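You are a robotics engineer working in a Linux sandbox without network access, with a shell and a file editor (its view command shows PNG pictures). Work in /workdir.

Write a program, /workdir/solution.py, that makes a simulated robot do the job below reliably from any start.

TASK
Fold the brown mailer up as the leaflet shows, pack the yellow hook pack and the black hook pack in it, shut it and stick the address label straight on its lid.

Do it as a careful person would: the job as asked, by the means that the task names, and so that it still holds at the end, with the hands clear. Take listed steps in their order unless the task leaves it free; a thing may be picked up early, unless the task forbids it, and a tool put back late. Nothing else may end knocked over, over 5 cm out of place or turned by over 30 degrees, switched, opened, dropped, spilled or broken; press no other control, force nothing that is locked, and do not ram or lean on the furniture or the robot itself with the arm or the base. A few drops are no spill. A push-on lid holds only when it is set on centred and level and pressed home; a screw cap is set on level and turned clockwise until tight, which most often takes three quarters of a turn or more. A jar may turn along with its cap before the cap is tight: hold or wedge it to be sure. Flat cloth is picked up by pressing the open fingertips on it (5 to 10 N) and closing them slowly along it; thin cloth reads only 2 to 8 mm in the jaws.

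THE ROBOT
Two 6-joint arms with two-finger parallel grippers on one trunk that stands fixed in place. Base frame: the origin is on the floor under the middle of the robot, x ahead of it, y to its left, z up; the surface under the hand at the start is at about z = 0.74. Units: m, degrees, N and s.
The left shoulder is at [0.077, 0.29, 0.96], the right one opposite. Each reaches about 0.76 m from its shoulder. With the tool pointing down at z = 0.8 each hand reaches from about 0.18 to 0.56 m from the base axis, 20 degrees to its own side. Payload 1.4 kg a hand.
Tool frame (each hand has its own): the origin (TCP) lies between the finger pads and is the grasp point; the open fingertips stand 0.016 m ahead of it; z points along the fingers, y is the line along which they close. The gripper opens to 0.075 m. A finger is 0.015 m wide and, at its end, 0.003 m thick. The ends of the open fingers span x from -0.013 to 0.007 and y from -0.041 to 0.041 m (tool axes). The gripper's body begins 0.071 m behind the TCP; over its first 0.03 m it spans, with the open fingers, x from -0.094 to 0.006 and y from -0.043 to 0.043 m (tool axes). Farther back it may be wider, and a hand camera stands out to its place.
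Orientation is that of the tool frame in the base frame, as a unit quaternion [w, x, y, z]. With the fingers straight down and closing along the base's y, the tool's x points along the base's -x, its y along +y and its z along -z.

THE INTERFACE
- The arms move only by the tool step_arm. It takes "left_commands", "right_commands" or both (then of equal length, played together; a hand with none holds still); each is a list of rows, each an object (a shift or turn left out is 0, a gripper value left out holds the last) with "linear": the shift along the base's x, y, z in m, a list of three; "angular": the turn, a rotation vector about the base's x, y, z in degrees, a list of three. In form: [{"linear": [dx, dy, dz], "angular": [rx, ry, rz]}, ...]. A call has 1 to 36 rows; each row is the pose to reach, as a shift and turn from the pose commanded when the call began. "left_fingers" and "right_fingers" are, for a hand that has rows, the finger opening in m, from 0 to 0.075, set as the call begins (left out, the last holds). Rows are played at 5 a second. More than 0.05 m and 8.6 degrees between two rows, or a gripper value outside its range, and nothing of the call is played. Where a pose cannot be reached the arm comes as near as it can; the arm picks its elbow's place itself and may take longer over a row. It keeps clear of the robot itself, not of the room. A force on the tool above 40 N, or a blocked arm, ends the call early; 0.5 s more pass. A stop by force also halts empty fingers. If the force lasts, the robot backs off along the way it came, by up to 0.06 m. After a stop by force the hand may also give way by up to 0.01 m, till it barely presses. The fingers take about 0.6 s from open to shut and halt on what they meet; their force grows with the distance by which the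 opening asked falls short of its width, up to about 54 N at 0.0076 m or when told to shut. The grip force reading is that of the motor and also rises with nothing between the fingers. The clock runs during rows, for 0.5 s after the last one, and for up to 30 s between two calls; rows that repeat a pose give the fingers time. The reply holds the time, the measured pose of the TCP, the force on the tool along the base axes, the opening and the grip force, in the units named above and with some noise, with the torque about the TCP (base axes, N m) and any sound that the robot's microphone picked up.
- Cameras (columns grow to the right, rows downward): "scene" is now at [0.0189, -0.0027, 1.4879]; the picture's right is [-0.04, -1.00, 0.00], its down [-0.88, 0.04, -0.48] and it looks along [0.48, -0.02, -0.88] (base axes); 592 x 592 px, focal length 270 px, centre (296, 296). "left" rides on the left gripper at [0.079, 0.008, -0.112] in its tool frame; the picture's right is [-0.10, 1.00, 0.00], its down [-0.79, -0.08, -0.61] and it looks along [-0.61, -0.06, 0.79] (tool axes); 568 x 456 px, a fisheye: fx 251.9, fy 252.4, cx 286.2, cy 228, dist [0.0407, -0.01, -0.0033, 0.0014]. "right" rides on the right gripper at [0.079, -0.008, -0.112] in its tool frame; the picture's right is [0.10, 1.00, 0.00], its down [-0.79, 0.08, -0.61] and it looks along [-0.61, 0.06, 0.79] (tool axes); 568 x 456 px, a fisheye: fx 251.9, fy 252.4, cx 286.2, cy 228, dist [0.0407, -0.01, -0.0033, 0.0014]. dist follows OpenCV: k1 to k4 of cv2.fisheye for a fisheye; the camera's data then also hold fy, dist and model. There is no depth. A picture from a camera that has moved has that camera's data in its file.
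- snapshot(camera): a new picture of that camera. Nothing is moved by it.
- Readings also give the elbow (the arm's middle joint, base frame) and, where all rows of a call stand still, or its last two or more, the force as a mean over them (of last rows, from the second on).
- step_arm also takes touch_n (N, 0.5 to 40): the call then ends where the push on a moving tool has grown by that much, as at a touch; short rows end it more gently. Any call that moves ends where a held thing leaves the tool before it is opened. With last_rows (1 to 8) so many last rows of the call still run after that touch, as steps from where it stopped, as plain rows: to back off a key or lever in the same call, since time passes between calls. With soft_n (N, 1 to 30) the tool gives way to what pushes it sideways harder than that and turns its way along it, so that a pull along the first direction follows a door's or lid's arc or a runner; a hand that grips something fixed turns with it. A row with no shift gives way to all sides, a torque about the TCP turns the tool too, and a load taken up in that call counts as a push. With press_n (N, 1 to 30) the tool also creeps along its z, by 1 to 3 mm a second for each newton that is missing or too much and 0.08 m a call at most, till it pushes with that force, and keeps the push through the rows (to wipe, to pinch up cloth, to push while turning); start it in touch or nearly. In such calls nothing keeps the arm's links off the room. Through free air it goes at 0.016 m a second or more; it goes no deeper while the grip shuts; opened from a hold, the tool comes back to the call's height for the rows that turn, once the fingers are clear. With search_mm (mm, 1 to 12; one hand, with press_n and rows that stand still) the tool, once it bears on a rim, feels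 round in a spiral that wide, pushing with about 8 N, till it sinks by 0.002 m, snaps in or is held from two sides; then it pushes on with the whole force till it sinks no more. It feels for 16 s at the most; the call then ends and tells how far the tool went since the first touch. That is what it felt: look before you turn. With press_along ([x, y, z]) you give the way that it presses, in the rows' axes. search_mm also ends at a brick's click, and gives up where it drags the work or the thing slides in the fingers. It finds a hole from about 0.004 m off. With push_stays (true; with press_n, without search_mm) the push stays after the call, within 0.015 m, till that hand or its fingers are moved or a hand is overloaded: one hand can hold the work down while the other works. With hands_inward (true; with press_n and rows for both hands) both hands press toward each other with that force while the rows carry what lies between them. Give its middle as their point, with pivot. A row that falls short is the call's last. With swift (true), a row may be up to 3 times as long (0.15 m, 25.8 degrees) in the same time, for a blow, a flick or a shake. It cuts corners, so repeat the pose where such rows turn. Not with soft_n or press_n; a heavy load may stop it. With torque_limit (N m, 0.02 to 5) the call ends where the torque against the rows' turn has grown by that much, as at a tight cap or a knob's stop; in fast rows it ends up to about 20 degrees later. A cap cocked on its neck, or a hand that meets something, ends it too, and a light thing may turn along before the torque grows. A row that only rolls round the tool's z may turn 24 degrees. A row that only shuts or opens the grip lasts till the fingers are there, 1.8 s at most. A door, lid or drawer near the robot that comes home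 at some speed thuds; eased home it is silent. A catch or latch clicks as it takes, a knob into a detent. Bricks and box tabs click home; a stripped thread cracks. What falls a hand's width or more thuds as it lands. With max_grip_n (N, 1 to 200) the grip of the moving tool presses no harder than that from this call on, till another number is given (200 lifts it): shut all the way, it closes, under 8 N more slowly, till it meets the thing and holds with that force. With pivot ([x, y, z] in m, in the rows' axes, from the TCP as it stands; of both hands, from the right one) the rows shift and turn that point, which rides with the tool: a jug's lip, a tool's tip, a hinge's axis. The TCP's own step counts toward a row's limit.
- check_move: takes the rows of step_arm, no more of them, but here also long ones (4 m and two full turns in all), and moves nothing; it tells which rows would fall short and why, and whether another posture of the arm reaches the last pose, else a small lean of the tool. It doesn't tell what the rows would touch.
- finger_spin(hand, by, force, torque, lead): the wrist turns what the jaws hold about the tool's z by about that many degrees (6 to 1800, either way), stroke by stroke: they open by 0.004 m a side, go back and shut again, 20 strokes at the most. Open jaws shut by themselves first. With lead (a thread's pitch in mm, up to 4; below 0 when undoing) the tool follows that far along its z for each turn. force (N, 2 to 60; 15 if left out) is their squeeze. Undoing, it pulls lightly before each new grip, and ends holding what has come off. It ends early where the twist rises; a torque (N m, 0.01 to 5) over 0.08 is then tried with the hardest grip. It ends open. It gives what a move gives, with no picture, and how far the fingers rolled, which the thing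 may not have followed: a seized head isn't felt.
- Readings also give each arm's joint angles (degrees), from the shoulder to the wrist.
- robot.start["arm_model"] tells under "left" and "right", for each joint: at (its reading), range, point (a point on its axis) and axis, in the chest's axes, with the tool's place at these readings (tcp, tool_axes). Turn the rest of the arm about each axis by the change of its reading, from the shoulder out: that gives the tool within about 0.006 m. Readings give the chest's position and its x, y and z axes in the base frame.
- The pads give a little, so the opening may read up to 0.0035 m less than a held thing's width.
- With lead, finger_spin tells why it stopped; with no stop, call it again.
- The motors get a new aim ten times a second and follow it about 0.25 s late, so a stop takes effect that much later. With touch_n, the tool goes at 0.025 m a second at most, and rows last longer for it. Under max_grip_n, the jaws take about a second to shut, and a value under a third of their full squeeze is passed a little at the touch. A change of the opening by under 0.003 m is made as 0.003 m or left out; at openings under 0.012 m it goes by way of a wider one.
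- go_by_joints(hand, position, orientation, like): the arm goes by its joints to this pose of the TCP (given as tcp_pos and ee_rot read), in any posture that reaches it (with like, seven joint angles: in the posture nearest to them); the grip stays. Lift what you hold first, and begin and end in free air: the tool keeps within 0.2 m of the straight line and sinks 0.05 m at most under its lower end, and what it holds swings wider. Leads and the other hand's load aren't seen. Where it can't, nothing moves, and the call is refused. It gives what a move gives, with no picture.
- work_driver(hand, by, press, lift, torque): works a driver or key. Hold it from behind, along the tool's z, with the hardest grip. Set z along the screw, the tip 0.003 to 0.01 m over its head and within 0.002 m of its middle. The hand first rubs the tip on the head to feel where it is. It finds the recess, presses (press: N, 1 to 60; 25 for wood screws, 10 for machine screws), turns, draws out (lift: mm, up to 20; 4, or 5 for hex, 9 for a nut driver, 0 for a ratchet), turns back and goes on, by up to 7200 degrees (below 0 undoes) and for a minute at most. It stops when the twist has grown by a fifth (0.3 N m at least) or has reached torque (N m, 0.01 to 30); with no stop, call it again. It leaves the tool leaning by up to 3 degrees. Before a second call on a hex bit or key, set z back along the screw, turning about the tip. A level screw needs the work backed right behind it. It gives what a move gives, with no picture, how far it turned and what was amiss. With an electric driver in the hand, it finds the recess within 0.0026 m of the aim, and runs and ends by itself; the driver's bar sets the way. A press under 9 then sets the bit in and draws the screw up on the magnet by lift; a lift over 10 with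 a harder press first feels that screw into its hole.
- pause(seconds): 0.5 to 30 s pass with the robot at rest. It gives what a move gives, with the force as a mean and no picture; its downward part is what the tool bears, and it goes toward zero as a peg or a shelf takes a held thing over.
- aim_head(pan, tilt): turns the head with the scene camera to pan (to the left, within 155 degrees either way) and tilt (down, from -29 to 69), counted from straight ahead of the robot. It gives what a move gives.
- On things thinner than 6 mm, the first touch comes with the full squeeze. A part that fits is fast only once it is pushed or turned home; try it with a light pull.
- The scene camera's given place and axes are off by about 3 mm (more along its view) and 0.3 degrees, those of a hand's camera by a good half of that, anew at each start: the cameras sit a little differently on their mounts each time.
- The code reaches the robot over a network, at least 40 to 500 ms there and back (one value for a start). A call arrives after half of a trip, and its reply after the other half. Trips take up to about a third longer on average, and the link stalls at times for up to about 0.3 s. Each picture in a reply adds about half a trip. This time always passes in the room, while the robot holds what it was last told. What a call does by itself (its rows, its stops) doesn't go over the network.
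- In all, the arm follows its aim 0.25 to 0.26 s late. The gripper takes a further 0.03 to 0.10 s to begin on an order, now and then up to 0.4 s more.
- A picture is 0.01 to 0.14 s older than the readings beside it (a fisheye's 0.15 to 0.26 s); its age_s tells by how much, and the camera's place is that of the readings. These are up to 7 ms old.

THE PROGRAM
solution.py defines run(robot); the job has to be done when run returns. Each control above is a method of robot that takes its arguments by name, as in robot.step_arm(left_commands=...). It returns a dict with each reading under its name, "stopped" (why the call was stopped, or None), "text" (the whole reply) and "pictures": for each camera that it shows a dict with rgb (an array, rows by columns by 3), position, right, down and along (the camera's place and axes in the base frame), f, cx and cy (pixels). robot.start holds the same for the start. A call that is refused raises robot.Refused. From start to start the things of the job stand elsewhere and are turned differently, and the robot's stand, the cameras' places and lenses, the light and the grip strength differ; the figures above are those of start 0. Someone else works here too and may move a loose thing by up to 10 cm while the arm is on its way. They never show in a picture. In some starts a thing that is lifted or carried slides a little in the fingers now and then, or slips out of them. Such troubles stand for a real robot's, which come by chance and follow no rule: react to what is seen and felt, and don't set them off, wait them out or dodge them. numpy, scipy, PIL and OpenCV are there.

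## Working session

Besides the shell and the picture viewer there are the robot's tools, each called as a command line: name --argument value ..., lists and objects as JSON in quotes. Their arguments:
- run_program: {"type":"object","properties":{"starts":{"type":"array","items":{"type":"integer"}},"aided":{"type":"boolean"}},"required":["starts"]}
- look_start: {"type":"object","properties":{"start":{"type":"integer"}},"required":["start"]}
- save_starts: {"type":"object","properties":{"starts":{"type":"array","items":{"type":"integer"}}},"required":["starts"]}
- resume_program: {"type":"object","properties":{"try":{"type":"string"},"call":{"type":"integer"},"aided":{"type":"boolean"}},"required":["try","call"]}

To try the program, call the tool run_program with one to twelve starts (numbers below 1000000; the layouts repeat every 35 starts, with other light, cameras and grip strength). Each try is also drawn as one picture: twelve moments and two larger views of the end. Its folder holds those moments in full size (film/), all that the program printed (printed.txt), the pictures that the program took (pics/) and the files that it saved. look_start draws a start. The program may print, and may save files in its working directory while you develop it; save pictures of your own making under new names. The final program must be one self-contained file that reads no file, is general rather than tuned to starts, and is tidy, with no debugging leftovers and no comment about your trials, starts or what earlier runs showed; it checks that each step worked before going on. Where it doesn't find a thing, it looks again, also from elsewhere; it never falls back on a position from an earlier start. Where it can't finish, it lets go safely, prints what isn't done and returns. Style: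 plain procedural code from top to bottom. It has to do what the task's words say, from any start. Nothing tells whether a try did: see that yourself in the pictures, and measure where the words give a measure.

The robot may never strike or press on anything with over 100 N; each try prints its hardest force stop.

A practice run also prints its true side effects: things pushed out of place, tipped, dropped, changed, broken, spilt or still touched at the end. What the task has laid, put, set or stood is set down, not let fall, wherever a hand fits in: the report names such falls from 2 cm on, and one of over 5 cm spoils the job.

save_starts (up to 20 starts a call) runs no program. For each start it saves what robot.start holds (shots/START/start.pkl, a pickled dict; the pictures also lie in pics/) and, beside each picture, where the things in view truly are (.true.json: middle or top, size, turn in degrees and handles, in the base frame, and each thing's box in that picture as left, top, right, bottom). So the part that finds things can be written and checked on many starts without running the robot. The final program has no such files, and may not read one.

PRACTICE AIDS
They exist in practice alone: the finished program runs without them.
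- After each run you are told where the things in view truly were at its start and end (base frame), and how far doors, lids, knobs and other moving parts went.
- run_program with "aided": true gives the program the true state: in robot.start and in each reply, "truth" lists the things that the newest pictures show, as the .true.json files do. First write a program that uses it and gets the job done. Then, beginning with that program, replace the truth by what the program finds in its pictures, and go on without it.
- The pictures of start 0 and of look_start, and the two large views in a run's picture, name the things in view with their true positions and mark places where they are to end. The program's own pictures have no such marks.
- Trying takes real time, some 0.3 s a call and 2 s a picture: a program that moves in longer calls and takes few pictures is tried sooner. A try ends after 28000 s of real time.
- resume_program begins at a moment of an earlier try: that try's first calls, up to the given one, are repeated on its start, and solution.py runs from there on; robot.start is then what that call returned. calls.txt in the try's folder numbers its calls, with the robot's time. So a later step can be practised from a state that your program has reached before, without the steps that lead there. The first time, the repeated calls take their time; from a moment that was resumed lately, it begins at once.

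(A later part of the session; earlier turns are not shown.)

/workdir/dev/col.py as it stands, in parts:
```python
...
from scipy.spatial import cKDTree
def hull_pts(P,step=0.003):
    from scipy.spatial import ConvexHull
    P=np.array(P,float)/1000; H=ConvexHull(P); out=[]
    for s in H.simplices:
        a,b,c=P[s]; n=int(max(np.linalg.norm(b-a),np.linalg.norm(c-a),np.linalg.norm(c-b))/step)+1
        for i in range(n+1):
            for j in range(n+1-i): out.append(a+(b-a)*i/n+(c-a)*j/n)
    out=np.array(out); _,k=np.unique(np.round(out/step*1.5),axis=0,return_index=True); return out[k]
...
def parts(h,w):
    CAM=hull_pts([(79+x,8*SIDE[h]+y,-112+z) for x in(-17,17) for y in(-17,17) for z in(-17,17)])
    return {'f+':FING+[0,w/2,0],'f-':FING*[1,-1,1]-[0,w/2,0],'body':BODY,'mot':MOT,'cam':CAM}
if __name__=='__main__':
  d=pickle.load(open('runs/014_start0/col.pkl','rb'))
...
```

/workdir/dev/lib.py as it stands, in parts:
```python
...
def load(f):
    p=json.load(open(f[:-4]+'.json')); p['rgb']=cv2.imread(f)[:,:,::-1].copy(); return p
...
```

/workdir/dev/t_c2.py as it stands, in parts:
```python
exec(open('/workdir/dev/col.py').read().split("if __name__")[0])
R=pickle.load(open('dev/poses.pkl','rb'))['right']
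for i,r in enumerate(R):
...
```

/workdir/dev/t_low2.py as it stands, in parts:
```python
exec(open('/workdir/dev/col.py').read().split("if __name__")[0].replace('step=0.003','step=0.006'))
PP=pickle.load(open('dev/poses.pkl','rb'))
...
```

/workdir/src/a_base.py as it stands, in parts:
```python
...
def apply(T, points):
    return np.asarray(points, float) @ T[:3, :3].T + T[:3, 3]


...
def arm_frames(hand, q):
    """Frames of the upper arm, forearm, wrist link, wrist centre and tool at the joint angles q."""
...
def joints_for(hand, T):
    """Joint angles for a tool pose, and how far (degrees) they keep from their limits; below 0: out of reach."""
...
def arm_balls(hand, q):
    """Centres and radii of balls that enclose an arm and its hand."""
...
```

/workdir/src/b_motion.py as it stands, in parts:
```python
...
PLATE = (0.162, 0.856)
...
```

```bash
cd /workdir; cat > dev/t_body.py <<'E'
exec(open('/workdir/dev/col.py').read().split("if __name__")[0].replace('step=0.003','step=0.006'))
d=pickle.load(open('runs/064_start1/body.pkl','rb')); R=pickle.load(open('dev/poses.pkl','rb'))['right']
for i,h,Ts,t in d:
    m=re.search(r"row (\d+): the arm would meet the robot's body",t)
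    if not m: continue
    k=int(m.group(1))-1; T=Ts[k]; x=0.43-0.005*k; q=joints_for(h,T)[0]; fr=arm_frames(h,q); P=parts(h,0.075)
    f=lambda p:(lambda Q:Q[np.argmin(np.maximum(Q[:,0]-.162,Q[:,2]-.856))])(apply(T,p))
    c,rad=arm_balls(h,q); pl=np.maximum(c[10:,0]-PLATE[0],c[10:,2]-PLATE[1])-rad[10:]
    print(i,R[i][0].split('>')[1][:16],h[0],'x=%.3f'%x,*['%s(%.0f,%.0f)'%(n,(f(P[n])[0]-.162)*1000,(f(P[n])[2]-.856)*1000) for n in('body','mot','cam')],'wr(%.0f,%.0f)'%((fr[3][0,3]-.162)*1000,(fr[3][2,3]-.856)*1000),'y%.2f'%fr[3][1,3],'b%d:%.0f'%(pl.argmin()+10,pl.min()*1000))
E
python3 dev/t_body.py
```

```text
120 roll_side l x=0.335 body(70,7) mot(59,58) cam(-6,-42) wr(95,59) y0.34 b16:-11
122 roll_side l x=0.335 body(70,-5) mot(57,51) cam(-6,-54) wr(95,47) y0.32 b16:-11
123 roll_side l x=0.335 body(70,-13) mot(57,43) cam(-6,-62) wr(95,39) y0.29 b16:-11
13 work r x=0.340 body(88,-13) mot(108,-6) cam(-2,-4) wr(138,51) y-0.23 b16:-15
14 work r x=0.340 body(88,-13) mot(108,-6) cam(-2,-4) wr(138,51) y-0.21 b16:-15
15 work r x=0.340 body(85,-10) mot(105,-1) cam(-5,-9) wr(135,51) y-0.22 b16:-19
16 work r x=0.350 body(89,-11) mot(109,-0) cam(-1,-2) wr(139,48) y-0.22 b16:-14
17 work r x=0.355 body(91,-14) mot(111,-3) cam(1,1) wr(141,45) y-0.22 b16:-12
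18 work r x=0.355 body(91,-19) mot(111,-8) cam(1,-4) wr(141,40) y-0.22 b16:-12
19 work r x=0.335 body(77,-56) mot(101,-6) cam(-11,-18) wr(135,39) y-0.22 b16:-20
32 hop r x=0.340 body(15,15) mot(39,48) cam(46,39) wr(41,119) y-0.06 b13:-16
33 work r x=0.345 body(14,13) mot(25,25) cam(51,-1) wr(46,79) y-0.06 b13:-11
34 work r x=0.335 body(14,13) mot(25,25) cam(51,-1) wr(46,79) y-0.06 b13:-11
46 pinch r x=0.360 body(14,14) mot(21,40) cam(45,29) wr(8,109) y-0.11 b13:-24
47 pinch r x=0.345 body(5,5) mot(14,15) cam(54,-12) wr(17,68) y-0.08 b13:-15
49 move r x=0.345 body(14,14) mot(25,26) cam(54,13) wr(17,93) y-0.08 b13:-15
50 move r x=0.380 body(12,12) mot(21,21) cam(79,-21) wr(18,67) y-0.15 b13:-12
52 move r x=0.345 body(12,12) mot(21,23) cam(54,8) wr(17,88) y-0.08 b13:-15
55 release r x=0.360 body(14,14) mot(25,33) cam(49,22) wr(12,101) y-0.10 b13:-20
81 hold_front_wall r x=0.360 body(14,14) mot(26,32) cam(54,14) wr(14,98) y-0.14 b13:-20
82 hold_front_wall r x=0.350 body(8,8) mot(18,17) cam(65,-21) wr(25,63) y-0.11 b13:-9
174 roll_side r x=0.335 body(70,7) mot(59,58) cam(-6,-42) wr(95,59) y-0.34 b16:-11
176 roll_side r x=0.335 body(70,-5) mot(57,55) cam(-6,-54) wr(95,47) y-0.32 b16:-11
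177 roll_side r x=0.330 body(65,-13) mot(52,47) cam(-11,-62) wr(90,39) y-0.29 b16:-16
279 move r x=0.320 body(-7,-7) mot(-9,10) cam(8,24) wr(-46,72) y0.03 b13:-45
```

```bash
cd /workdir; sed -n '/== fold_back_wall/,$p' runs/063_start8/log.txt | grep -v clear_hands | cut -c1-215 | head -44
```

```text
===== fold_back_wall t=224 rfe=25
85 pinch>hop R(-109,-57,62)d(-1,-0,-2)F(1,-0,2)w40.0 |  box+6,-4,+0
86 lift_lid>pinch R(-77,-30,26)d(0,-1,-1)F(-2,-3,1)w40.0 |  box+6,-4,+0
87 pinch>grip R(-77,-30,26)d(1,-0,-1)F(-2,-1,1)w2.4 | F=48 box+9,-4,+0 t1
88 lift_lid>hop L(111,223,86)d(0,-0,-3)F(-0,1,2)w70.0 |  box+9,-4,+0 t1
89 fold_back_wall>lift_lid R(-87,-25,63)d(-3,-4,-6)F(0,1,2)w2.4 | F=36 ro=3 box-13,+23,+16 t14
90 fold_back_wall>lift_lid L(123,161,57)d(0,0,1)F(-1,1,1)w70.0 |  box-13,+23,+16 t14
91 lift_lid>grip L(123,161,57)d(-1,-0,-1)F(-1,0,1)w2.0 | Lid=4 lw=11 box-13,+23,+16 t14
92 fold_back_wall>lift_lid L(160,89,54)d(3,1,2)F(8,2,-2)w2.0 R(-77,-30,26)d(-5,-1,-3)F(-3,-5,6)w2.4 | F=56 B=7 Lid=10 lw=25 box+3,-5,+0 t7
93 lift_lid>release R(-77,-30,26)d(-4,-1,-2)F(-3,-3,4)w2.4 |  box+3,-5,+0 t7
94 release>grip R(-77,-30,26)d(-4,-1,-3)F(-2,-2,3)w30.4 | F=51 box+3,-5,+0 t7
95 lift_lid>release R(-103,-52,55)d(1,1,-0)F(3,2,-4)w30.4 |  box+3,-5,+0 t7
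96 track>track PIC scene
   track 0.77 box+3,-3,-1 t7 at [371.6  42.7] 9
97 hold>hop R(-20,0,28)d(-0,-1,-1)F(-0,1,2)w0.0 |  box+2,-4,-1 t7
98 lift_lid>hold R(-20,0,3)d(5,2,6)F(1,-1,23)w0.0 | B=21 Lid=3 ro=1 box+3,-4,-1
99 fold_back_wall>lift_lid L(51,90,117)d(7,0,1)F(3,-0,2)w2.4 R(-20,0,3)d(5,2,6)F(-3,-2,25)w0.0 | B=91 Lid=-3 lw=13 box+3,-4,-1
100 fold_back_wall>lift_lid L(123,90,96)d(4,1,-2)F(-3,-0,1)w2.0 R(-20,0,3)d(6,1,6)F(0,0,24)w0.0 | B=54 Lid=-1 box+3,-4,-1
101 fold_back_wall>lift_lid L(123,90,96)d(2,0,-1)F(0,0,1)w30.0 R(-20,0,3)d(6,1,6)F(0,0,24)w0.0 | B=48 box+3,-4,-1
102 fold_back_wall>lift_lid L(116,148,108)d(3,1,-1)F(-3,-3,1)w30.0 R(-20,0,3)d(6,1,6)F(-1,1,25)w0.0 | B=40 box+3,-4,-1
103 lift_lid>let_go R(-20,0,93)d(0,-0,-3)F(-3,-2,-2)w0.0 |  box+3,-4,-1
104 lift_lid>step_aside R(0,-210,130)d(-2,-2,-3)F(-3,0,-2)w0.0 |  box+3,-4,-1
105 track>track PIC scene
   track 0.96 box+4,-5,-0 back 42/-999 at [370.4  43.2] 8
106 hold>hop R(-30,-125,28)d(-1,-0,-1)F(-1,0,2)w0.0 |  box+4,-5,-0
107 raise_back_wall>hold R(-30,-125,3)d(0,3,8)F(-3,-0,30)w0.0 |  box+4,-5,-0
108 raise_back_wall>go L(118,128,83)d(1,1,1)F(1,2,0)w50.0 |  box+4,-5,-0
109 fold_back_wall>raise_back_wall L(125,60,66)d(0,0,0)F(-2,0,3)w50.0 R(-30,-125,3)d(0,3,8)F(-1,1,28)w0.0 |  box+4,-5,-0
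110 fold_back_wall>raise_back_wall L(-6,65,76)d(3,4,-3)F(5,-1,-0)w50.4 R(-30,-125,3)d(-1,3,8)F(-2,1,28)w0.0 | lw=10 box+2,-4,+1
111 fold_back_wall>raise_back_wall L(-26,64,39)d(6,1,7)F(0,9,10)w35.6 R(-30,-125,3)d(-0,2,8)F(-1,-0,28)w0.0 | Lid=6 lbe=-6 rbe=-6 lw=6 box-0,-4,+2
112 raise_back_wall>insist L(-26,64,39)d(4,2,5)F(-1,10,8)w35.6 R(-30,-125,3)d(-0,3,8)F(-1,-3,27)w0.0 | Lid=3 lbe=-12 rbe=-12 box-1,-4,+2
113 raise_back_wall>insist L(-26,64,39)d(3,2,4)F(-2,12,8)w35.6 R(-30,-125,3)d(-1,3,8)F(1,-3,26)w0.0 |  box-1,-4,+2
114 fold_back_wall>raise_back_wall L(65,62,90)d(-27,1,-2)F(0,1,-0)w34.8 R(-30,-125,3)d(-5,9,16)F(1,-0,0)w0.0 | B=90 Lid=-0 rfe=20 lbe=-1 rbe=-1 lw=12 box-2,-5,+3 !! stopped in row 13 (left hand): the held thing left
FAILED Failed('a move was cut short: stopped in row 13 (left hand): the held thing left the tool; the commanded pose is now the measured one') B=90 rfe=20 lbe=-1 rbe=-1 rt=1 ri=1 lw=12
124 find_mailer>park L(-17,282,440)d(2,0,-2)F(-1,-0,-3)w54.8 R(-111,-351,440)d(1,-4,-3)F(1,1,-2)w20.0 |  box-3,-7,+4
125 track>track PIC scene
   track 0.89 box+6,-4,+0 front 51/-999 back 62/-999 lid 26/-0 at [361.2  39.1] 12
126 hold>hop R(-30,-125,28)d(4,-3,-7)F(1,-1,1)w0.0 |  box+6,-4,+0
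127 raise_back_wall>hold R(-30,-125,3)d(2,0,6)F(-1,-1,31)w0.0 |  box+6,-4,+0
128 raise_back_wall>go L(90,128,101)d(6,3,6)F(-1,2,4)w49.6 | lw=19 box+6,-4,-1
129 fold_back_wall>raise_back_wall L(95,60,85)d(3,2,3)F(-3,1,0)w49.6 R(-30,-125,3)d(2,0,6)F(-0,-1,31)w0.0 | B=60 lw=122 box+6,-4,-1 t1
130 fold_back_wall>raise_back_wall L(-6,65,76)d(-6,4,-6)F(3,1,-4)w50.0 R(-30,-125,3)d(2,1,6)F(-3,-1,33)w0.0 | lw=111 box+6,-4,-1 t1
131 fold_back_wall>raise_back_wall L(-26,64,39)d(10,6,4)F(3,7,7)w35.6 R(-30,-125,3)d(3,1,7)F(-1,-2,32)w0.0 | Lid=12 lbe=-10 rbe=-10 box+5,-4,+0
132 raise_back_wall>insist L(-26,64,39)d(9,8,1)F(1,9,9)w35.6 R(-30,-125,3)d(3,-0,6)F(-1,-5,32)w0.0 | Lid=9 lbe=-19 rbe=-19 box+5,-4,+0
```

```bash
cd /workdir; ls; wc -l src/*; cat src/a_base.py src/b_motion.py
```

```text
dev
pics
runs
shots
solution.py
src
src_old
start0
  174 src/a_base.py
  190 src/b_motion.py
  178 src/c_camera.py
   95 src/d_blank.py
  151 src/e_setup.py
   79 src/f_model.py
   90 src/g_things.py
  232 src/h_fold.py
  105 src/i_walls.py
   46 src/j_packs.py
   67 src/k_lid.py
   62 src/l_label.py
   76 src/m_job.py
 1545 total
import math

import cv2
import numpy as np
from scipy.optimize import least_squares, minimize
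from scipy.spatial.transform import Rotation

HANDS = ("left", "right")
SIDE = {"left": 1.0, "right": -1.0}
TABLE = 0.74
S = {}


class Failed(Exception):
    """A step that could not be done."""


def require(condition, trouble):
    if not condition:
        raise Failed(trouble)


def other(hand):
    return "left" if hand == "right" else "right"


# ---------------------------------------------------------------- poses

def vec(*a):
    return np.array(a, float)


def unit(v):
    return np.asarray(v, float) / np.linalg.norm(v)


def turn(rotvec_deg):
    return cv2.Rodrigues(np.radians(np.array(rotvec_deg, float)))[0]


def rx(a):
    c, s = math.cos(math.radians(a)), math.sin(math.radians(a))
    return np.array([[1, 0, 0], [0, c, -s], [0, s, c]])


def ry(a):
    c, s = math.cos(math.radians(a)), math.sin(math.radians(a))
    return np.array([[c, 0, s], [0, 1, 0], [-s, 0, c]])


def rz(a):
    c, s = math.cos(math.radians(a)), math.sin(math.radians(a))
    return np.array([[c, -s, 0], [s, c, 0], [0, 0, 1]])


def rotvec(R):
    return Rotation.from_matrix(R).as_rotvec(degrees=True)


def pose(R=np.eye(3), p=(0, 0, 0)):
    T = np.eye(4)
    T[:3, :3], T[:3, 3] = R, p
    return T


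def inv(T):
    return pose(T[:3, :3].T, -T[:3, :3].T @ T[:3, 3])


def apply(T, points):
    return np.asarray(points, float) @ T[:3, :3].T + T[:3, 3]


def shifted(T, d):
    return pose(T[:3, :3], T[:3, 3] + d)


def raised(T, height):
    return shifted(T, (0, 0, height))


def backed(T, length):
    return shifted(T, -length * T[:3, 2])


def nudged(T, x):
    """A pose on the table, moved by x: millimetres along its x and y, and degrees about its z."""
    return T @ pose(rz(x[2]), (x[0] / 1000, x[1] / 1000, 0))


def on_table(x, y, yaw):
    return pose(rz(yaw), (x, y, TABLE))


def yaw_of(T):
    return np.degrees(np.arctan2(T[1, 0], T[0, 0]))


def distance(A, B):
    return np.linalg.norm(A[:3, 3] - B[:3, 3])


def angle_between(A, B):
    return np.linalg.norm(rotvec(B[:3, :3] @ A[:3, :3].T))


def between(A, B, f):
    return pose(turn(f * rotvec(B[:3, :3] @ A[:3, :3].T)) @ A[:3, :3], A[:3, 3] + f * (B[:3, 3] - A[:3, 3]))


def facing(pointing, side):
    """The rotation with its z along pointing and its x toward side."""
    z = unit(pointing)
    x = unit(np.asarray(side, float) - z * (z @ np.asarray(side, float)))
    return np.stack([x, np.cross(z, x), z], 1)


DOWN = ry(180)

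# ---------------------------------------------------------------- the arms' geometry

LIMITS = np.array([[-148, 173], [-88, 118], [2, 175], [-88, 88], [2, 178], [-118, 118]], float)
UPPER, FORE, FORE_BEND = 0.264, np.hypot(0.245, 0.06), np.degrees(np.arctan2(0.06, 0.245))
WRIST = 0.074
WRIST_TO_TCP = vec(0.044, 0, 0.1663)


def arm_frames(hand, q):
    """Frames of the upper arm, forearm, wrist link, wrist centre and tool at the joint angles q."""
    s = SIDE[hand]
    shoulder = pose(rz(-s * q[0]), (0.06, 0.3 * s, 0.96)) @ pose(ry(q[1]), (0.02, 0, 0))
    elbow = shoulder @ pose(ry(q[2] - 90), (0, 0, UPPER))
    link = elbow @ pose(ry(q[3] - 90), (0.245, 0, 0.06))
    wrist = link @ pose(rx(s * (q[4] - 90)), (0, 0, -WRIST))
    tool = wrist @ pose(rz(s * q[5]) @ DOWN) @ pose(p=WRIST_TO_TCP)
    return shoulder, elbow, link, wrist, tool


def joints_for(hand, T):
    """Joint angles for a tool pose, and how far (degrees) they keep from their limits; below 0: out of reach."""
    s = SIDE[hand]
    centre = T[:3, 3] - T[:3, :3] @ WRIST_TO_TCP - vec(0.06, 0.3 * s, 0.96)
    heading = np.degrees(np.arctan2(centre[1], centre[0]))
    R = rz(-heading) @ T[:3, :3] @ DOWN.T
    pitch = np.degrees(np.arctan2(R[0, 2], R[2, 2]))
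    lean = np.degrees(np.arcsin(np.clip(-R[1, 2], -1, 1)))
    roll = np.degrees(np.arctan2(R[1, 0], R[1, 1]))
    x = np.hypot(centre[0], centre[1]) - 0.02 + WRIST * np.sin(np.radians(pitch))
    z = centre[2] + WRIST * np.cos(np.radians(pitch))
    cosine = (x * x + z * z - UPPER ** 2 - FORE ** 2) / (2 * UPPER * FORE)
    bend = np.arccos(np.clip(cosine, -1, 1))
    q2 = np.degrees(np.arctan2(x, z) - np.arctan2(FORE * np.sin(bend), UPPER + FORE * np.cos(bend)))
    q3 = np.degrees(bend) + FORE_BEND
    q = vec(-s * heading, q2, q3, pitch + 180 - q2 - q3, 90 + s * lean, s * roll)
    margin = min(np.min(q - LIMITS[:, 0]), np.min(LIMITS[:, 1] - q), np.degrees(bend) - 12 - 100 * max(0, cosine - 1))
    return q, margin


def arm_balls(hand, q):
    """Centres and radii of balls that enclose an arm and its hand."""
    shoulder, elbow, link, wrist, tool = arm_frames(hand, q)
    upper = [apply(shoulder, (0, 0, z)) for z in (0, 0.07, 0.13, 0.2, UPPER)]
    fore = [apply(elbow, (x, 0, 0.06)) for x in (0.06, 0.11, 0.16, 0.2, 0.245)]
    gripper = apply(tool, [(-0.044, 0, -0.125), (-0.044, 0, -0.08), (-0.04, 0, -0.04), (0, 0, -0.01), (0.08, 0, -0.112), (0.035, 0, -0.12)])
    return np.vstack(upper + fore + [link[:3, 3], wrist[:3, 3], gripper]), np.r_[[0.06] * 5, [0.05] * 6, 0.04, 0.04, 0.07, 0.06, 0.05, 0.03, 0.03]


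def read_pose(reply, hand):
    return pose(Rotation.from_quat(np.roll(reply[hand + "_ee_rot"], -1)).as_matrix(), reply[hand + "_tcp_pos"])


def read_joints(reply, hand):
    return np.delete(np.array(reply[hand + "_joint angles"], float), 2)


# ---------------------------------------------------------------- moving

FRICTION = vec(0.2, 0.68, 0.38, 0.33, 0.34, 0.36)
STIFFNESS = np.radians([80, 80, 80, 10, 10, 10]) / 1.17
TIP = vec(0.0015, 0, 0.016)
PLATE = (0.162, 0.856)


def small(x):
    return pose(turn(x[:3]), np.asarray(x[3:6]) / 1000)


def true_pose(hand, q, error=None):
    """Where the tool really is at the read joint angles q, by the arm's calibration."""
    x = S["error"][hand] if error is None else error
    foot = pose(p=(0.06, 0.3 * SIDE[hand], 0.96))
    sag = np.zeros(6)
    frames = arm_frames(hand, q)
    weight = np.cross(frames[3][:3, 2], [0, 0, 1])
    sag[3], sag[4] = x[18] * weight @ frames[2][:3, 1], x[19] * SIDE[hand] * weight @ frames[2][:3, 0]
    return foot @ small(x[6:12]) @ inv(foot) @ arm_frames(hand, q + x[:6] + sag)[4] @ small(x[12:18])


def motor_joints(hand, T):
    """The joint readings at which the tool really is at T, and their margin to the limits."""
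    M = T
    for _ in range(5):
        q, margin = joints_for(hand, M)
        now = true_pose(hand, q)
        M = arm_frames(hand, q)[4]
        M = pose(T[:3, :3] @ now[:3, :3].T @ M[:3, :3], M[:3, 3] + T[:3, 3] - now[:3, 3])
    return joints_for(hand, M)


def wind_up(hand, q, force):
    """How far (degrees) the soft joints must be aimed past q for the fingertips to push with this force."""
    if not np.any(force):
        return np.zeros(6)
    tips = [apply(arm_frames(hand, q + step)[4], TIP) for step in np.vstack([np.zeros(6), 0.01 * np.eye(6)])]
    return (tips[1:] - tips[0]) @ force / np.radians(0.01) / STIFFNESS


def tool(hand):
    """The tool's pose. A part of the joints' give under a push does not show in their readings."""
    q = joints_for(hand, read_pose(S["reply"], hand))[0]
    return true_pose(hand, q - 0.145 * wind_up(hand, q, S["push"][hand]))


def opening(hand):
    return S["reply"][hand + "_gripper_width"]


def begin(robot):
    S.update(robot=robot, reply=robot.start, clicks=0, error={h: np.zeros(20) for h in HANDS}, sights={h: [] for h in HANDS})
    S["command"] = {h: read_pose(robot.start, h) for h in HANDS}
    S["aim"] = dict(S["command"])
    S["lag"] = {h: np.zeros(6) for h in HANDS}
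    S["push"] = {h: np.zeros(3) for h in HANDS}
    S["gain"], S["head error"] = {c: np.ones(3, np.float32) for c in robot.start["pictures"]}, np.eye(4)
    S["mount"] = {h: inv(S["command"][h]) @ camera_pose(robot.start["pictures"][h]) for h in HANDS}


def play(commands, **options):
    """Sends motor poses, row by row, and keeps track of what is commanded."""
    for hand, poses in commands.items():
        C = S["command"][hand]
        options[hand + "_commands"] = [{"linear": (T[:3, 3] - C[:3, 3]).tolist(),
                                        "angular": rotvec(T[:3, :3] @ C[:3, :3].T).tolist()} for T in poses]
    reply = S["reply"] = S["robot"].step_arm(**options)
    S["clicks"] += reply["text"].count("click")
    for hand, poses in commands.items():
        S["command"][hand] = poses[-1]
        if reply["stopped"] or hand + " hand out of reach" in reply["text"]:
            S["command"][hand] = read_pose(reply, hand)
            S["lag"][hand], S["push"][hand] = np.zeros(6), np.zeros(3)
            S["aim"][hand] = tool(hand)
    require(not reply["stopped"], f"a move was cut short: {reply['stopped']}")


def move(paths, speed=0.15, fingers=None, rest=0, **options):
    """Moves one or both tools in step through their ways: lists of poses, or of (pose, force to push with)."""
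    ways = {}
    for hand, path in paths.items():
        steps = [step if isinstance(step, tuple) else (step, np.zeros(3)) for step in (path if isinstance(path, list) else [path])]
        ways[hand] = [(S["aim"][hand], S["push"][hand])] + [(T, np.asarray(force, float)) for T, force in steps]
    legs = max(len(way) for way in ways.values())
    ways = {h: way + [way[-1]] * (legs - len(way)) for h, way in ways.items()}
    spin = min(36, 15 + 200 * speed)
    times = [0]
    for i in range(legs - 1):
        times.append(times[-1] + 1e-4 + max(max(
            distance(way[i][0], way[i + 1][0]) / speed, angle_between(way[i][0], way[i + 1][0]) / spin,
            np.linalg.norm((way[i + 1][1] - way[i][1]) * [3, 3, 1]) / 20) for way in ways.values()))
    marks = [0]
    for b in times[1:]:
        if b - marks[-1] >= 0.15 or b == times[-1]:
            marks += list(np.linspace(marks[-1], b, 1 + int(np.ceil((b - marks[-1]) / 0.2)))[1:])
    rows = {h: [] for h in ways}
    for hand, way in ways.items():
        before = motor_joints(hand, way[0][0])[0]
        for f in np.interp(marks[1:], times, range(legs)):
            i = min(int(f), legs - 2)
            (A, a), (B, b) = way[i:i + 2]
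            q, margin = motor_joints(hand, between(A, B, f - i))
            require(margin > -8, f"the {hand} arm cannot reach its pose")
            S["lag"][hand] = np.clip(S["lag"][hand] + 4 * (q - before), -FRICTION, FRICTION)
            before = q
            q = q + S["lag"][hand] + wind_up(hand, q, a + (f - i) * (b - a))
            rows[hand].append(arm_frames(hand, np.clip(q, LIMITS[:, 0] + 1, LIMITS[:, 1] - 1))[4])
        rows[hand] += [rows[hand][-1]] * rest
    for hand, way in ways.items():
        S["aim"][hand], S["push"][hand] = way[-1]
    rows = thin_out(rows)
    options.update({h + "_fingers": w for h, w in (fingers or {}).items()})
    for i in range(0, len(next(iter(rows.values()))), 36):
        play({h: r[i:i + 36] for h, r in rows.items()}, **options)


def swing(hand, A, B):
    """A way from pose A to pose B through free air that the joints can follow: a list of poses."""
    straight = [between(A, B, f) for f in np.linspace(0, 1, 9)[1:]]
    a, b = motor_joints(hand, A)[0], motor_joints(hand, B)[0]
    if all(motor_joints(hand, T)[1] > 0 for T in straight[:-1]) and abs(a[5] - b[5]) < 150:
        return straight
    way = [true_pose(hand, a + f * (b - a)) for f in np.linspace(0, 1, 9)[1:-1]]
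    return [shifted(T, [0, 0, max(0, U[2, 3] - T[2, 3])]) for T, U in zip(way, straight)] + [B]


def thin_out(rows):
    """Puts in rows where a step would be longer than the robot takes."""
    out = {h: [S["command"][h]] for h in rows}
    for i in range(len(next(iter(rows.values())))):
        n = 1 + int(max(max(distance(r[i], out[h][-1]) / 0.048, angle_between(r[i], out[h][-1]) / 8.4) for h, r in rows.items()))
        for h, r in rows.items():
            out[h] += [between(out[h][-1], r[i], k / n) for k in range(1, n + 1)]
    return {h: r[1:] for h, r in out.items()}


def settle(*hands, within=0.001):
    """Takes out what friction has left between aim and place."""
    for _ in range(2):
        rows = {}
        for hand in hands:
            if distance(tool(hand), S["aim"][hand]) > within:
                aim = motor_joints(hand, S["aim"][hand])[0]
                now = joints_for(hand, read_pose(S["reply"], hand))[0]
                lead = joints_for(hand, S["command"][hand])[0] - now
                off = aim - now
                lead = np.where(np.abs(off) < 0.08, lead, np.where(lead * off > 0, lead, 0.7 * FRICTION * np.sign(off)))
                S["lag"][hand] = np.clip(lead, -1.6 * FRICTION, 1.6 * FRICTION)
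                q = np.clip(aim + S["lag"][hand], LIMITS[:, 0] + 1, LIMITS[:, 1] - 1)
                rows[hand] = [arm_frames(hand, q)[4]] * 2
        if not rows:
            return
        play(thin_out(rows))


def grip(widths, rows=4, **options):
    options.update({h + "_fingers": w for h, w in widths.items()})
    play({h: [S["command"][h]] * rows for h in widths}, **options)



def hand_pose(tip, pointing=(0, 0, -1), camera_side=(-1, 0, 0), point=TIP):
    """The tool pose that puts a point of the tool at tip, fingers along pointing, hand camera to camera_side."""
    R = facing(pointing, camera_side)
    return pose(R, np.asarray(tip, float) - R @ point)


def go(hand, T, width=None):
    """Takes a hand through free air to a pose."""
    move({hand: swing(hand, S["aim"][hand], T)}, speed=0.22, fingers=None if width is None else {hand: width})


def hop(hand, T, over=0.085, width=None):
    """Takes a hand to a pose by way of a height above the table, with its fingertips."""
    high = lambda A: raised(A, max(0, TABLE + over - apply(A, TIP)[2]))
    start = high(S["aim"][hand])
    move({hand: [start] + swing(hand, start, high(T)) + [T]}, speed=0.22, fingers=None if width is None else {hand: width})


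def park(*hands):
    """Raises the hands out of the scene camera's view of the table."""
    ways = {}
    for hand in hands:
        s = SIDE[hand]
        turned = pose(rz(s * max(0, 1.3 * s * yaw_of(S["table"]))), (0.06, s * 0.3, 0))
        ways[hand] = swing(hand, S["aim"][hand], turned @ pose(ry(-55) @ DOWN, (0.24, s * 0.02, 1.19)))
    move(ways, speed=0.22)
```

```bash
cd /workdir; cat src/e_setup.py
```

```text
# ---------------------------------------------------------------- getting ready

def ease(hand, T):
    """How far a pose keeps from the joints' limits and the arm from the base plate and the table's left end, where a
    wall may stand; in degrees, or centimetres. Below 0 the pose is not to be had."""
    q, margin = joints_for(hand, T)
    centres, radii = arm_balls(hand, q)
    plate = np.maximum(centres[10:, 0] - PLATE[0], centres[10:, 2] - PLATE[1]) - 0.8 * radii[10:]
    x, y, _ = apply(inv(S["table"]), centres).T
    wall = np.maximum(S["table size"][1] - 0.1 - y, np.minimum(x + S["table size"][0] - 0.06, S["table size"][1] - y)) - radii
    return min(margin, 500 * plate.min() + 3, 500 * wall[5:].min() + 3)


SIGHT_POSTURES = ((0, 0.04, 0.13, 0, 0, 0), (-0.08, 0.1, 0.08, -30, -25, 0), (-0.04, -0.05, 0.07, 70, 0, -25), (0.08, 0, 0.07, 90, -10, 20),
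                  (0.1, 0.06, 0.08, 0, -30, 20), (0.06, 0.1, 0.07, -80, -10, -20), (-0.06, 0.06, 0.06, -60, 10, 20), (0, 0.06, 0.1, 20, 10, -15))


def calibrate_arm(hand, count):
    """Sights the flat blank with a hand's camera from one posture after the other, till it has so many sights."""
    s, blank, sights = SIDE[hand], S["box"], S["sights"][hand]
    centre = blank[:3, 3]
    toward = np.degrees(np.arctan2(centre[1] - 0.3 * s, centre[0] - 0.06))
    for dx, dy, height, yaw, pitch, lean in np.roll(SIGHT_POSTURES, -len(sights), 0):
        R = rz(toward) @ ry(pitch) @ rx(s * lean) @ rz(s * yaw) @ DOWN
        T = pose(R, centre + vec(dx, s * dy, height))
        if len(sights) < count and ease(hand, T) > 3:
            move({hand: swing(hand, S["aim"][hand], T)}, speed=0.2, rest=1)
            if not sights:
                balance_hand_camera(hand)
            sight_blank(hand, blank)
    require(len(sights) > count / 2, f"the {hand} hand's camera did not find the blank")


def drag(goal):
    """Presses fingertips on the blank and slides it toward the goal pose: with both hands, turning it by 60 degrees
    at most, or, where both do not reach it, with the nearer one."""
    spot = pose(p=(0.03, 0, CARD))
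    start, end = S["box"] @ spot, goal @ spot
    twist = np.clip(yaw_of(inv(start) @ end), -60, 60)
    heading = np.degrees(np.arctan2(start[1, 3], start[0, 3]))

    def way(hand, spacing, lean, pitch):
        tips = [between(start, end, f)[:3, 3] + rz(heading + (f - 0.5) * twist) @ (0, SIDE[hand] * spacing, 0) for f in np.linspace(0, 1, 7)]
        R = rz(heading) @ ry(-pitch) @ rx(-SIDE[hand] * lean) @ DOWN
        return [pose(R, tip - R @ TIP) for tip in tips]

    def easy_way(hand, spacing):
        slants = ((25, 10), (25, -10), (35, 25), (45, 35), (20, 40))
        return way(hand, spacing, *easiest(hand, lambda slant: [raised(T, h) for T in way(hand, spacing, *slant)[::6] for h in (0, 0.07)], slants))

    ways = {hand: easy_way(hand, 0.07) for hand in HANDS}
    if min(ease(hand, raised(ways[hand][0], 0.07)) for hand in HANDS) < 0:
        nearer = "left" if heading > 0 else "right"
        ways = {nearer: easy_way(nearer, 0)}
    for hand in ways:
        if len(S["sights"][hand]) < 3:
            calibrate_arm(hand, 3)
            park(hand)
    paths, down = {}, vec(0, 0, -6)
    for hand, poses in ways.items():
        hop(hand, raised(poses[0], 0.025), 0.07, 0)
        pulls = [down + 4 * (B - A)[:3, 3] / (distance(A, B) + 0.0003) for A, B in zip(poses, poses[1:])]
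        paths[hand] = [poses[0], (poses[0], down), *zip(poses[1:], pulls), (poses[-1], down), poses[-1], raised(poses[-1], 0.07)]
    move(paths, speed=0.08)
    park(*ways)


def locate_blank():
    """Finds the flat blank, with the hands parked; gives the picture."""
    picture = without_arms(look("scene"), S["reply"])
    blank = find_blank(picture)
    require(blank is not None, "the flat mailer was not found")
    S["box"] = blank
    return picture


def find_obstacles(picture):
    """Notes the rims of all that stands or lies on the table, but for the blank."""
    xs, ys = [np.arange(0.03 - size, size - 0.03, 0.005) for size in S["table size"]]
    rgb = plan_view(picture, S["table"], xs, ys)
    free = (is_table(rgb) > 0.9) & (rgb.sum(-1) > 0.5 * S["table colour"].sum())
    taken = cv2.morphologyEx((~free * is_seen(rgb)).astype(np.uint8), cv2.MORPH_OPEN, np.ones((3, 3)))
    i, j = np.nonzero(taken - cv2.erode(taken, np.ones((3, 3))))
    points = apply(S["table"], np.c_[xs[i], ys[j], 0 * i])[::2]
    S["obstacles"] = points[depths(OUTLINE, apply(inv(S["box"]), points)) < -0.012]


def depths(polygon, points):
    """How far the points lie inside a polygon."""
    polygon = polygon.astype(np.float32)
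    return np.array([cv2.pointPolygonTest(polygon, (x, y), True) for x, y, _ in points.tolist()])


def survey():
    """Finds the blank, the table and what stands on it."""
    S.update({"angles": {name: 0.0 for name in PANELS}, "table": on_table(0.5, 0.15, 0), "table size": vec(0.4, 0.65)})
    park(*HANDS)
    balance_scene_camera()
    picture = locate_blank()
    calibrate_head(picture, S["box"])
    S["table colour"] = table_colour(picture)
    find_table(picture)
    park(*HANDS)
    picture = locate_blank()
    find_table(picture)
    find_obstacles(picture)


LIFTING_ROOM = vec((-135, 165), (-65, 230), (65, 230), (230, 145), (290, 80), (290, -80), (230, -145), (65, -230), (-65, -230), (-135, -165)) / 1000
FOLDING_ROOM = vec((-135, 180), (-65, 245), (90, 240), (230, 145), (290, 80), (290, -80), (230, -145), (130, -190), (125, -260),
                   (0, -290), (-135, -330)) / 1000
FOLDING_FEET = vec((-0.055, 0.09, 0), (-0.055, -0.09, 0), (-0.04, -0.135, 0))


def choose_place(room, feet):
    """The mailer's pose at which the arms work most easily, while the room around it is free and its feet are on the
    table; also how bad that pose still is."""
    def badness(x):
        box = on_table(x[0] / 100, x[1] / 100, x[2])
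        intrusion = depths(room, apply(inv(box), S["obstacles"])).clip(0)
        overhang = max(0, np.max(np.abs(apply(inv(S["table"]) @ box, feet)[:, :2]) - S["table size"]))
        return (((x[0] - 37.5) / 3) ** 2 + ((x[1] - 1) / 8) ** 2 + ((x[2] - 4 - 0.85 * max(x[1], 0)) / 6) ** 2
                + (intrusion.max(initial=0) / 0.012) ** 2 + np.sum((intrusion / 0.04) ** 2) + (overhang / 0.003) ** 2)

    fits = [minimize(badness, x, method="Nelder-Mead", options=dict(initial_simplex=x + 2 * np.eye(4, 3), xatol=0.1, fatol=0.02))
            for x in (vec(37, 1, 4), vec(37, 15, 15))]
    best = min(fits, key=lambda fit: fit.fun)
    return on_table(best.x[0] / 100, best.x[1] / 100, best.x[2]), best.fun


def make_ready():
    """Slides the blank to where the arms can work on it, and calibrates them on it there."""
    places = {hand: choose_place(LIFTING_ROOM, np.vstack([FOLDING_FEET, (-0.1, SIDE[hand] * 0.155, 0)])) for hand in HANDS}
    S["ear hand"] = min(HANDS, key=lambda hand: places[hand][1] + 0.25 * SIDE[hand])
    goal = places[S["ear hand"]][0]
    for drags_left in range(6, -1, -1):
        if distance(S["box"], goal) < 0.012 and angle_between(S["box"], goal) < 5:
            break
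        require(drags_left, "the blank could not be slid to its place")
        drag(goal)
        locate_blank()
    for hand in HANDS:
        calibrate_arm(hand, 8)
        park(hand)
    before = S["box"]
    locate_blank()
    if distance(before, S["box"]) > 0.004 or angle_between(before, S["box"]) > 1.5:
        S.update(sights={h: [] for h in HANDS}, error={h: np.zeros(20) for h in HANDS})
        raise Failed("the blank has been moved")
```

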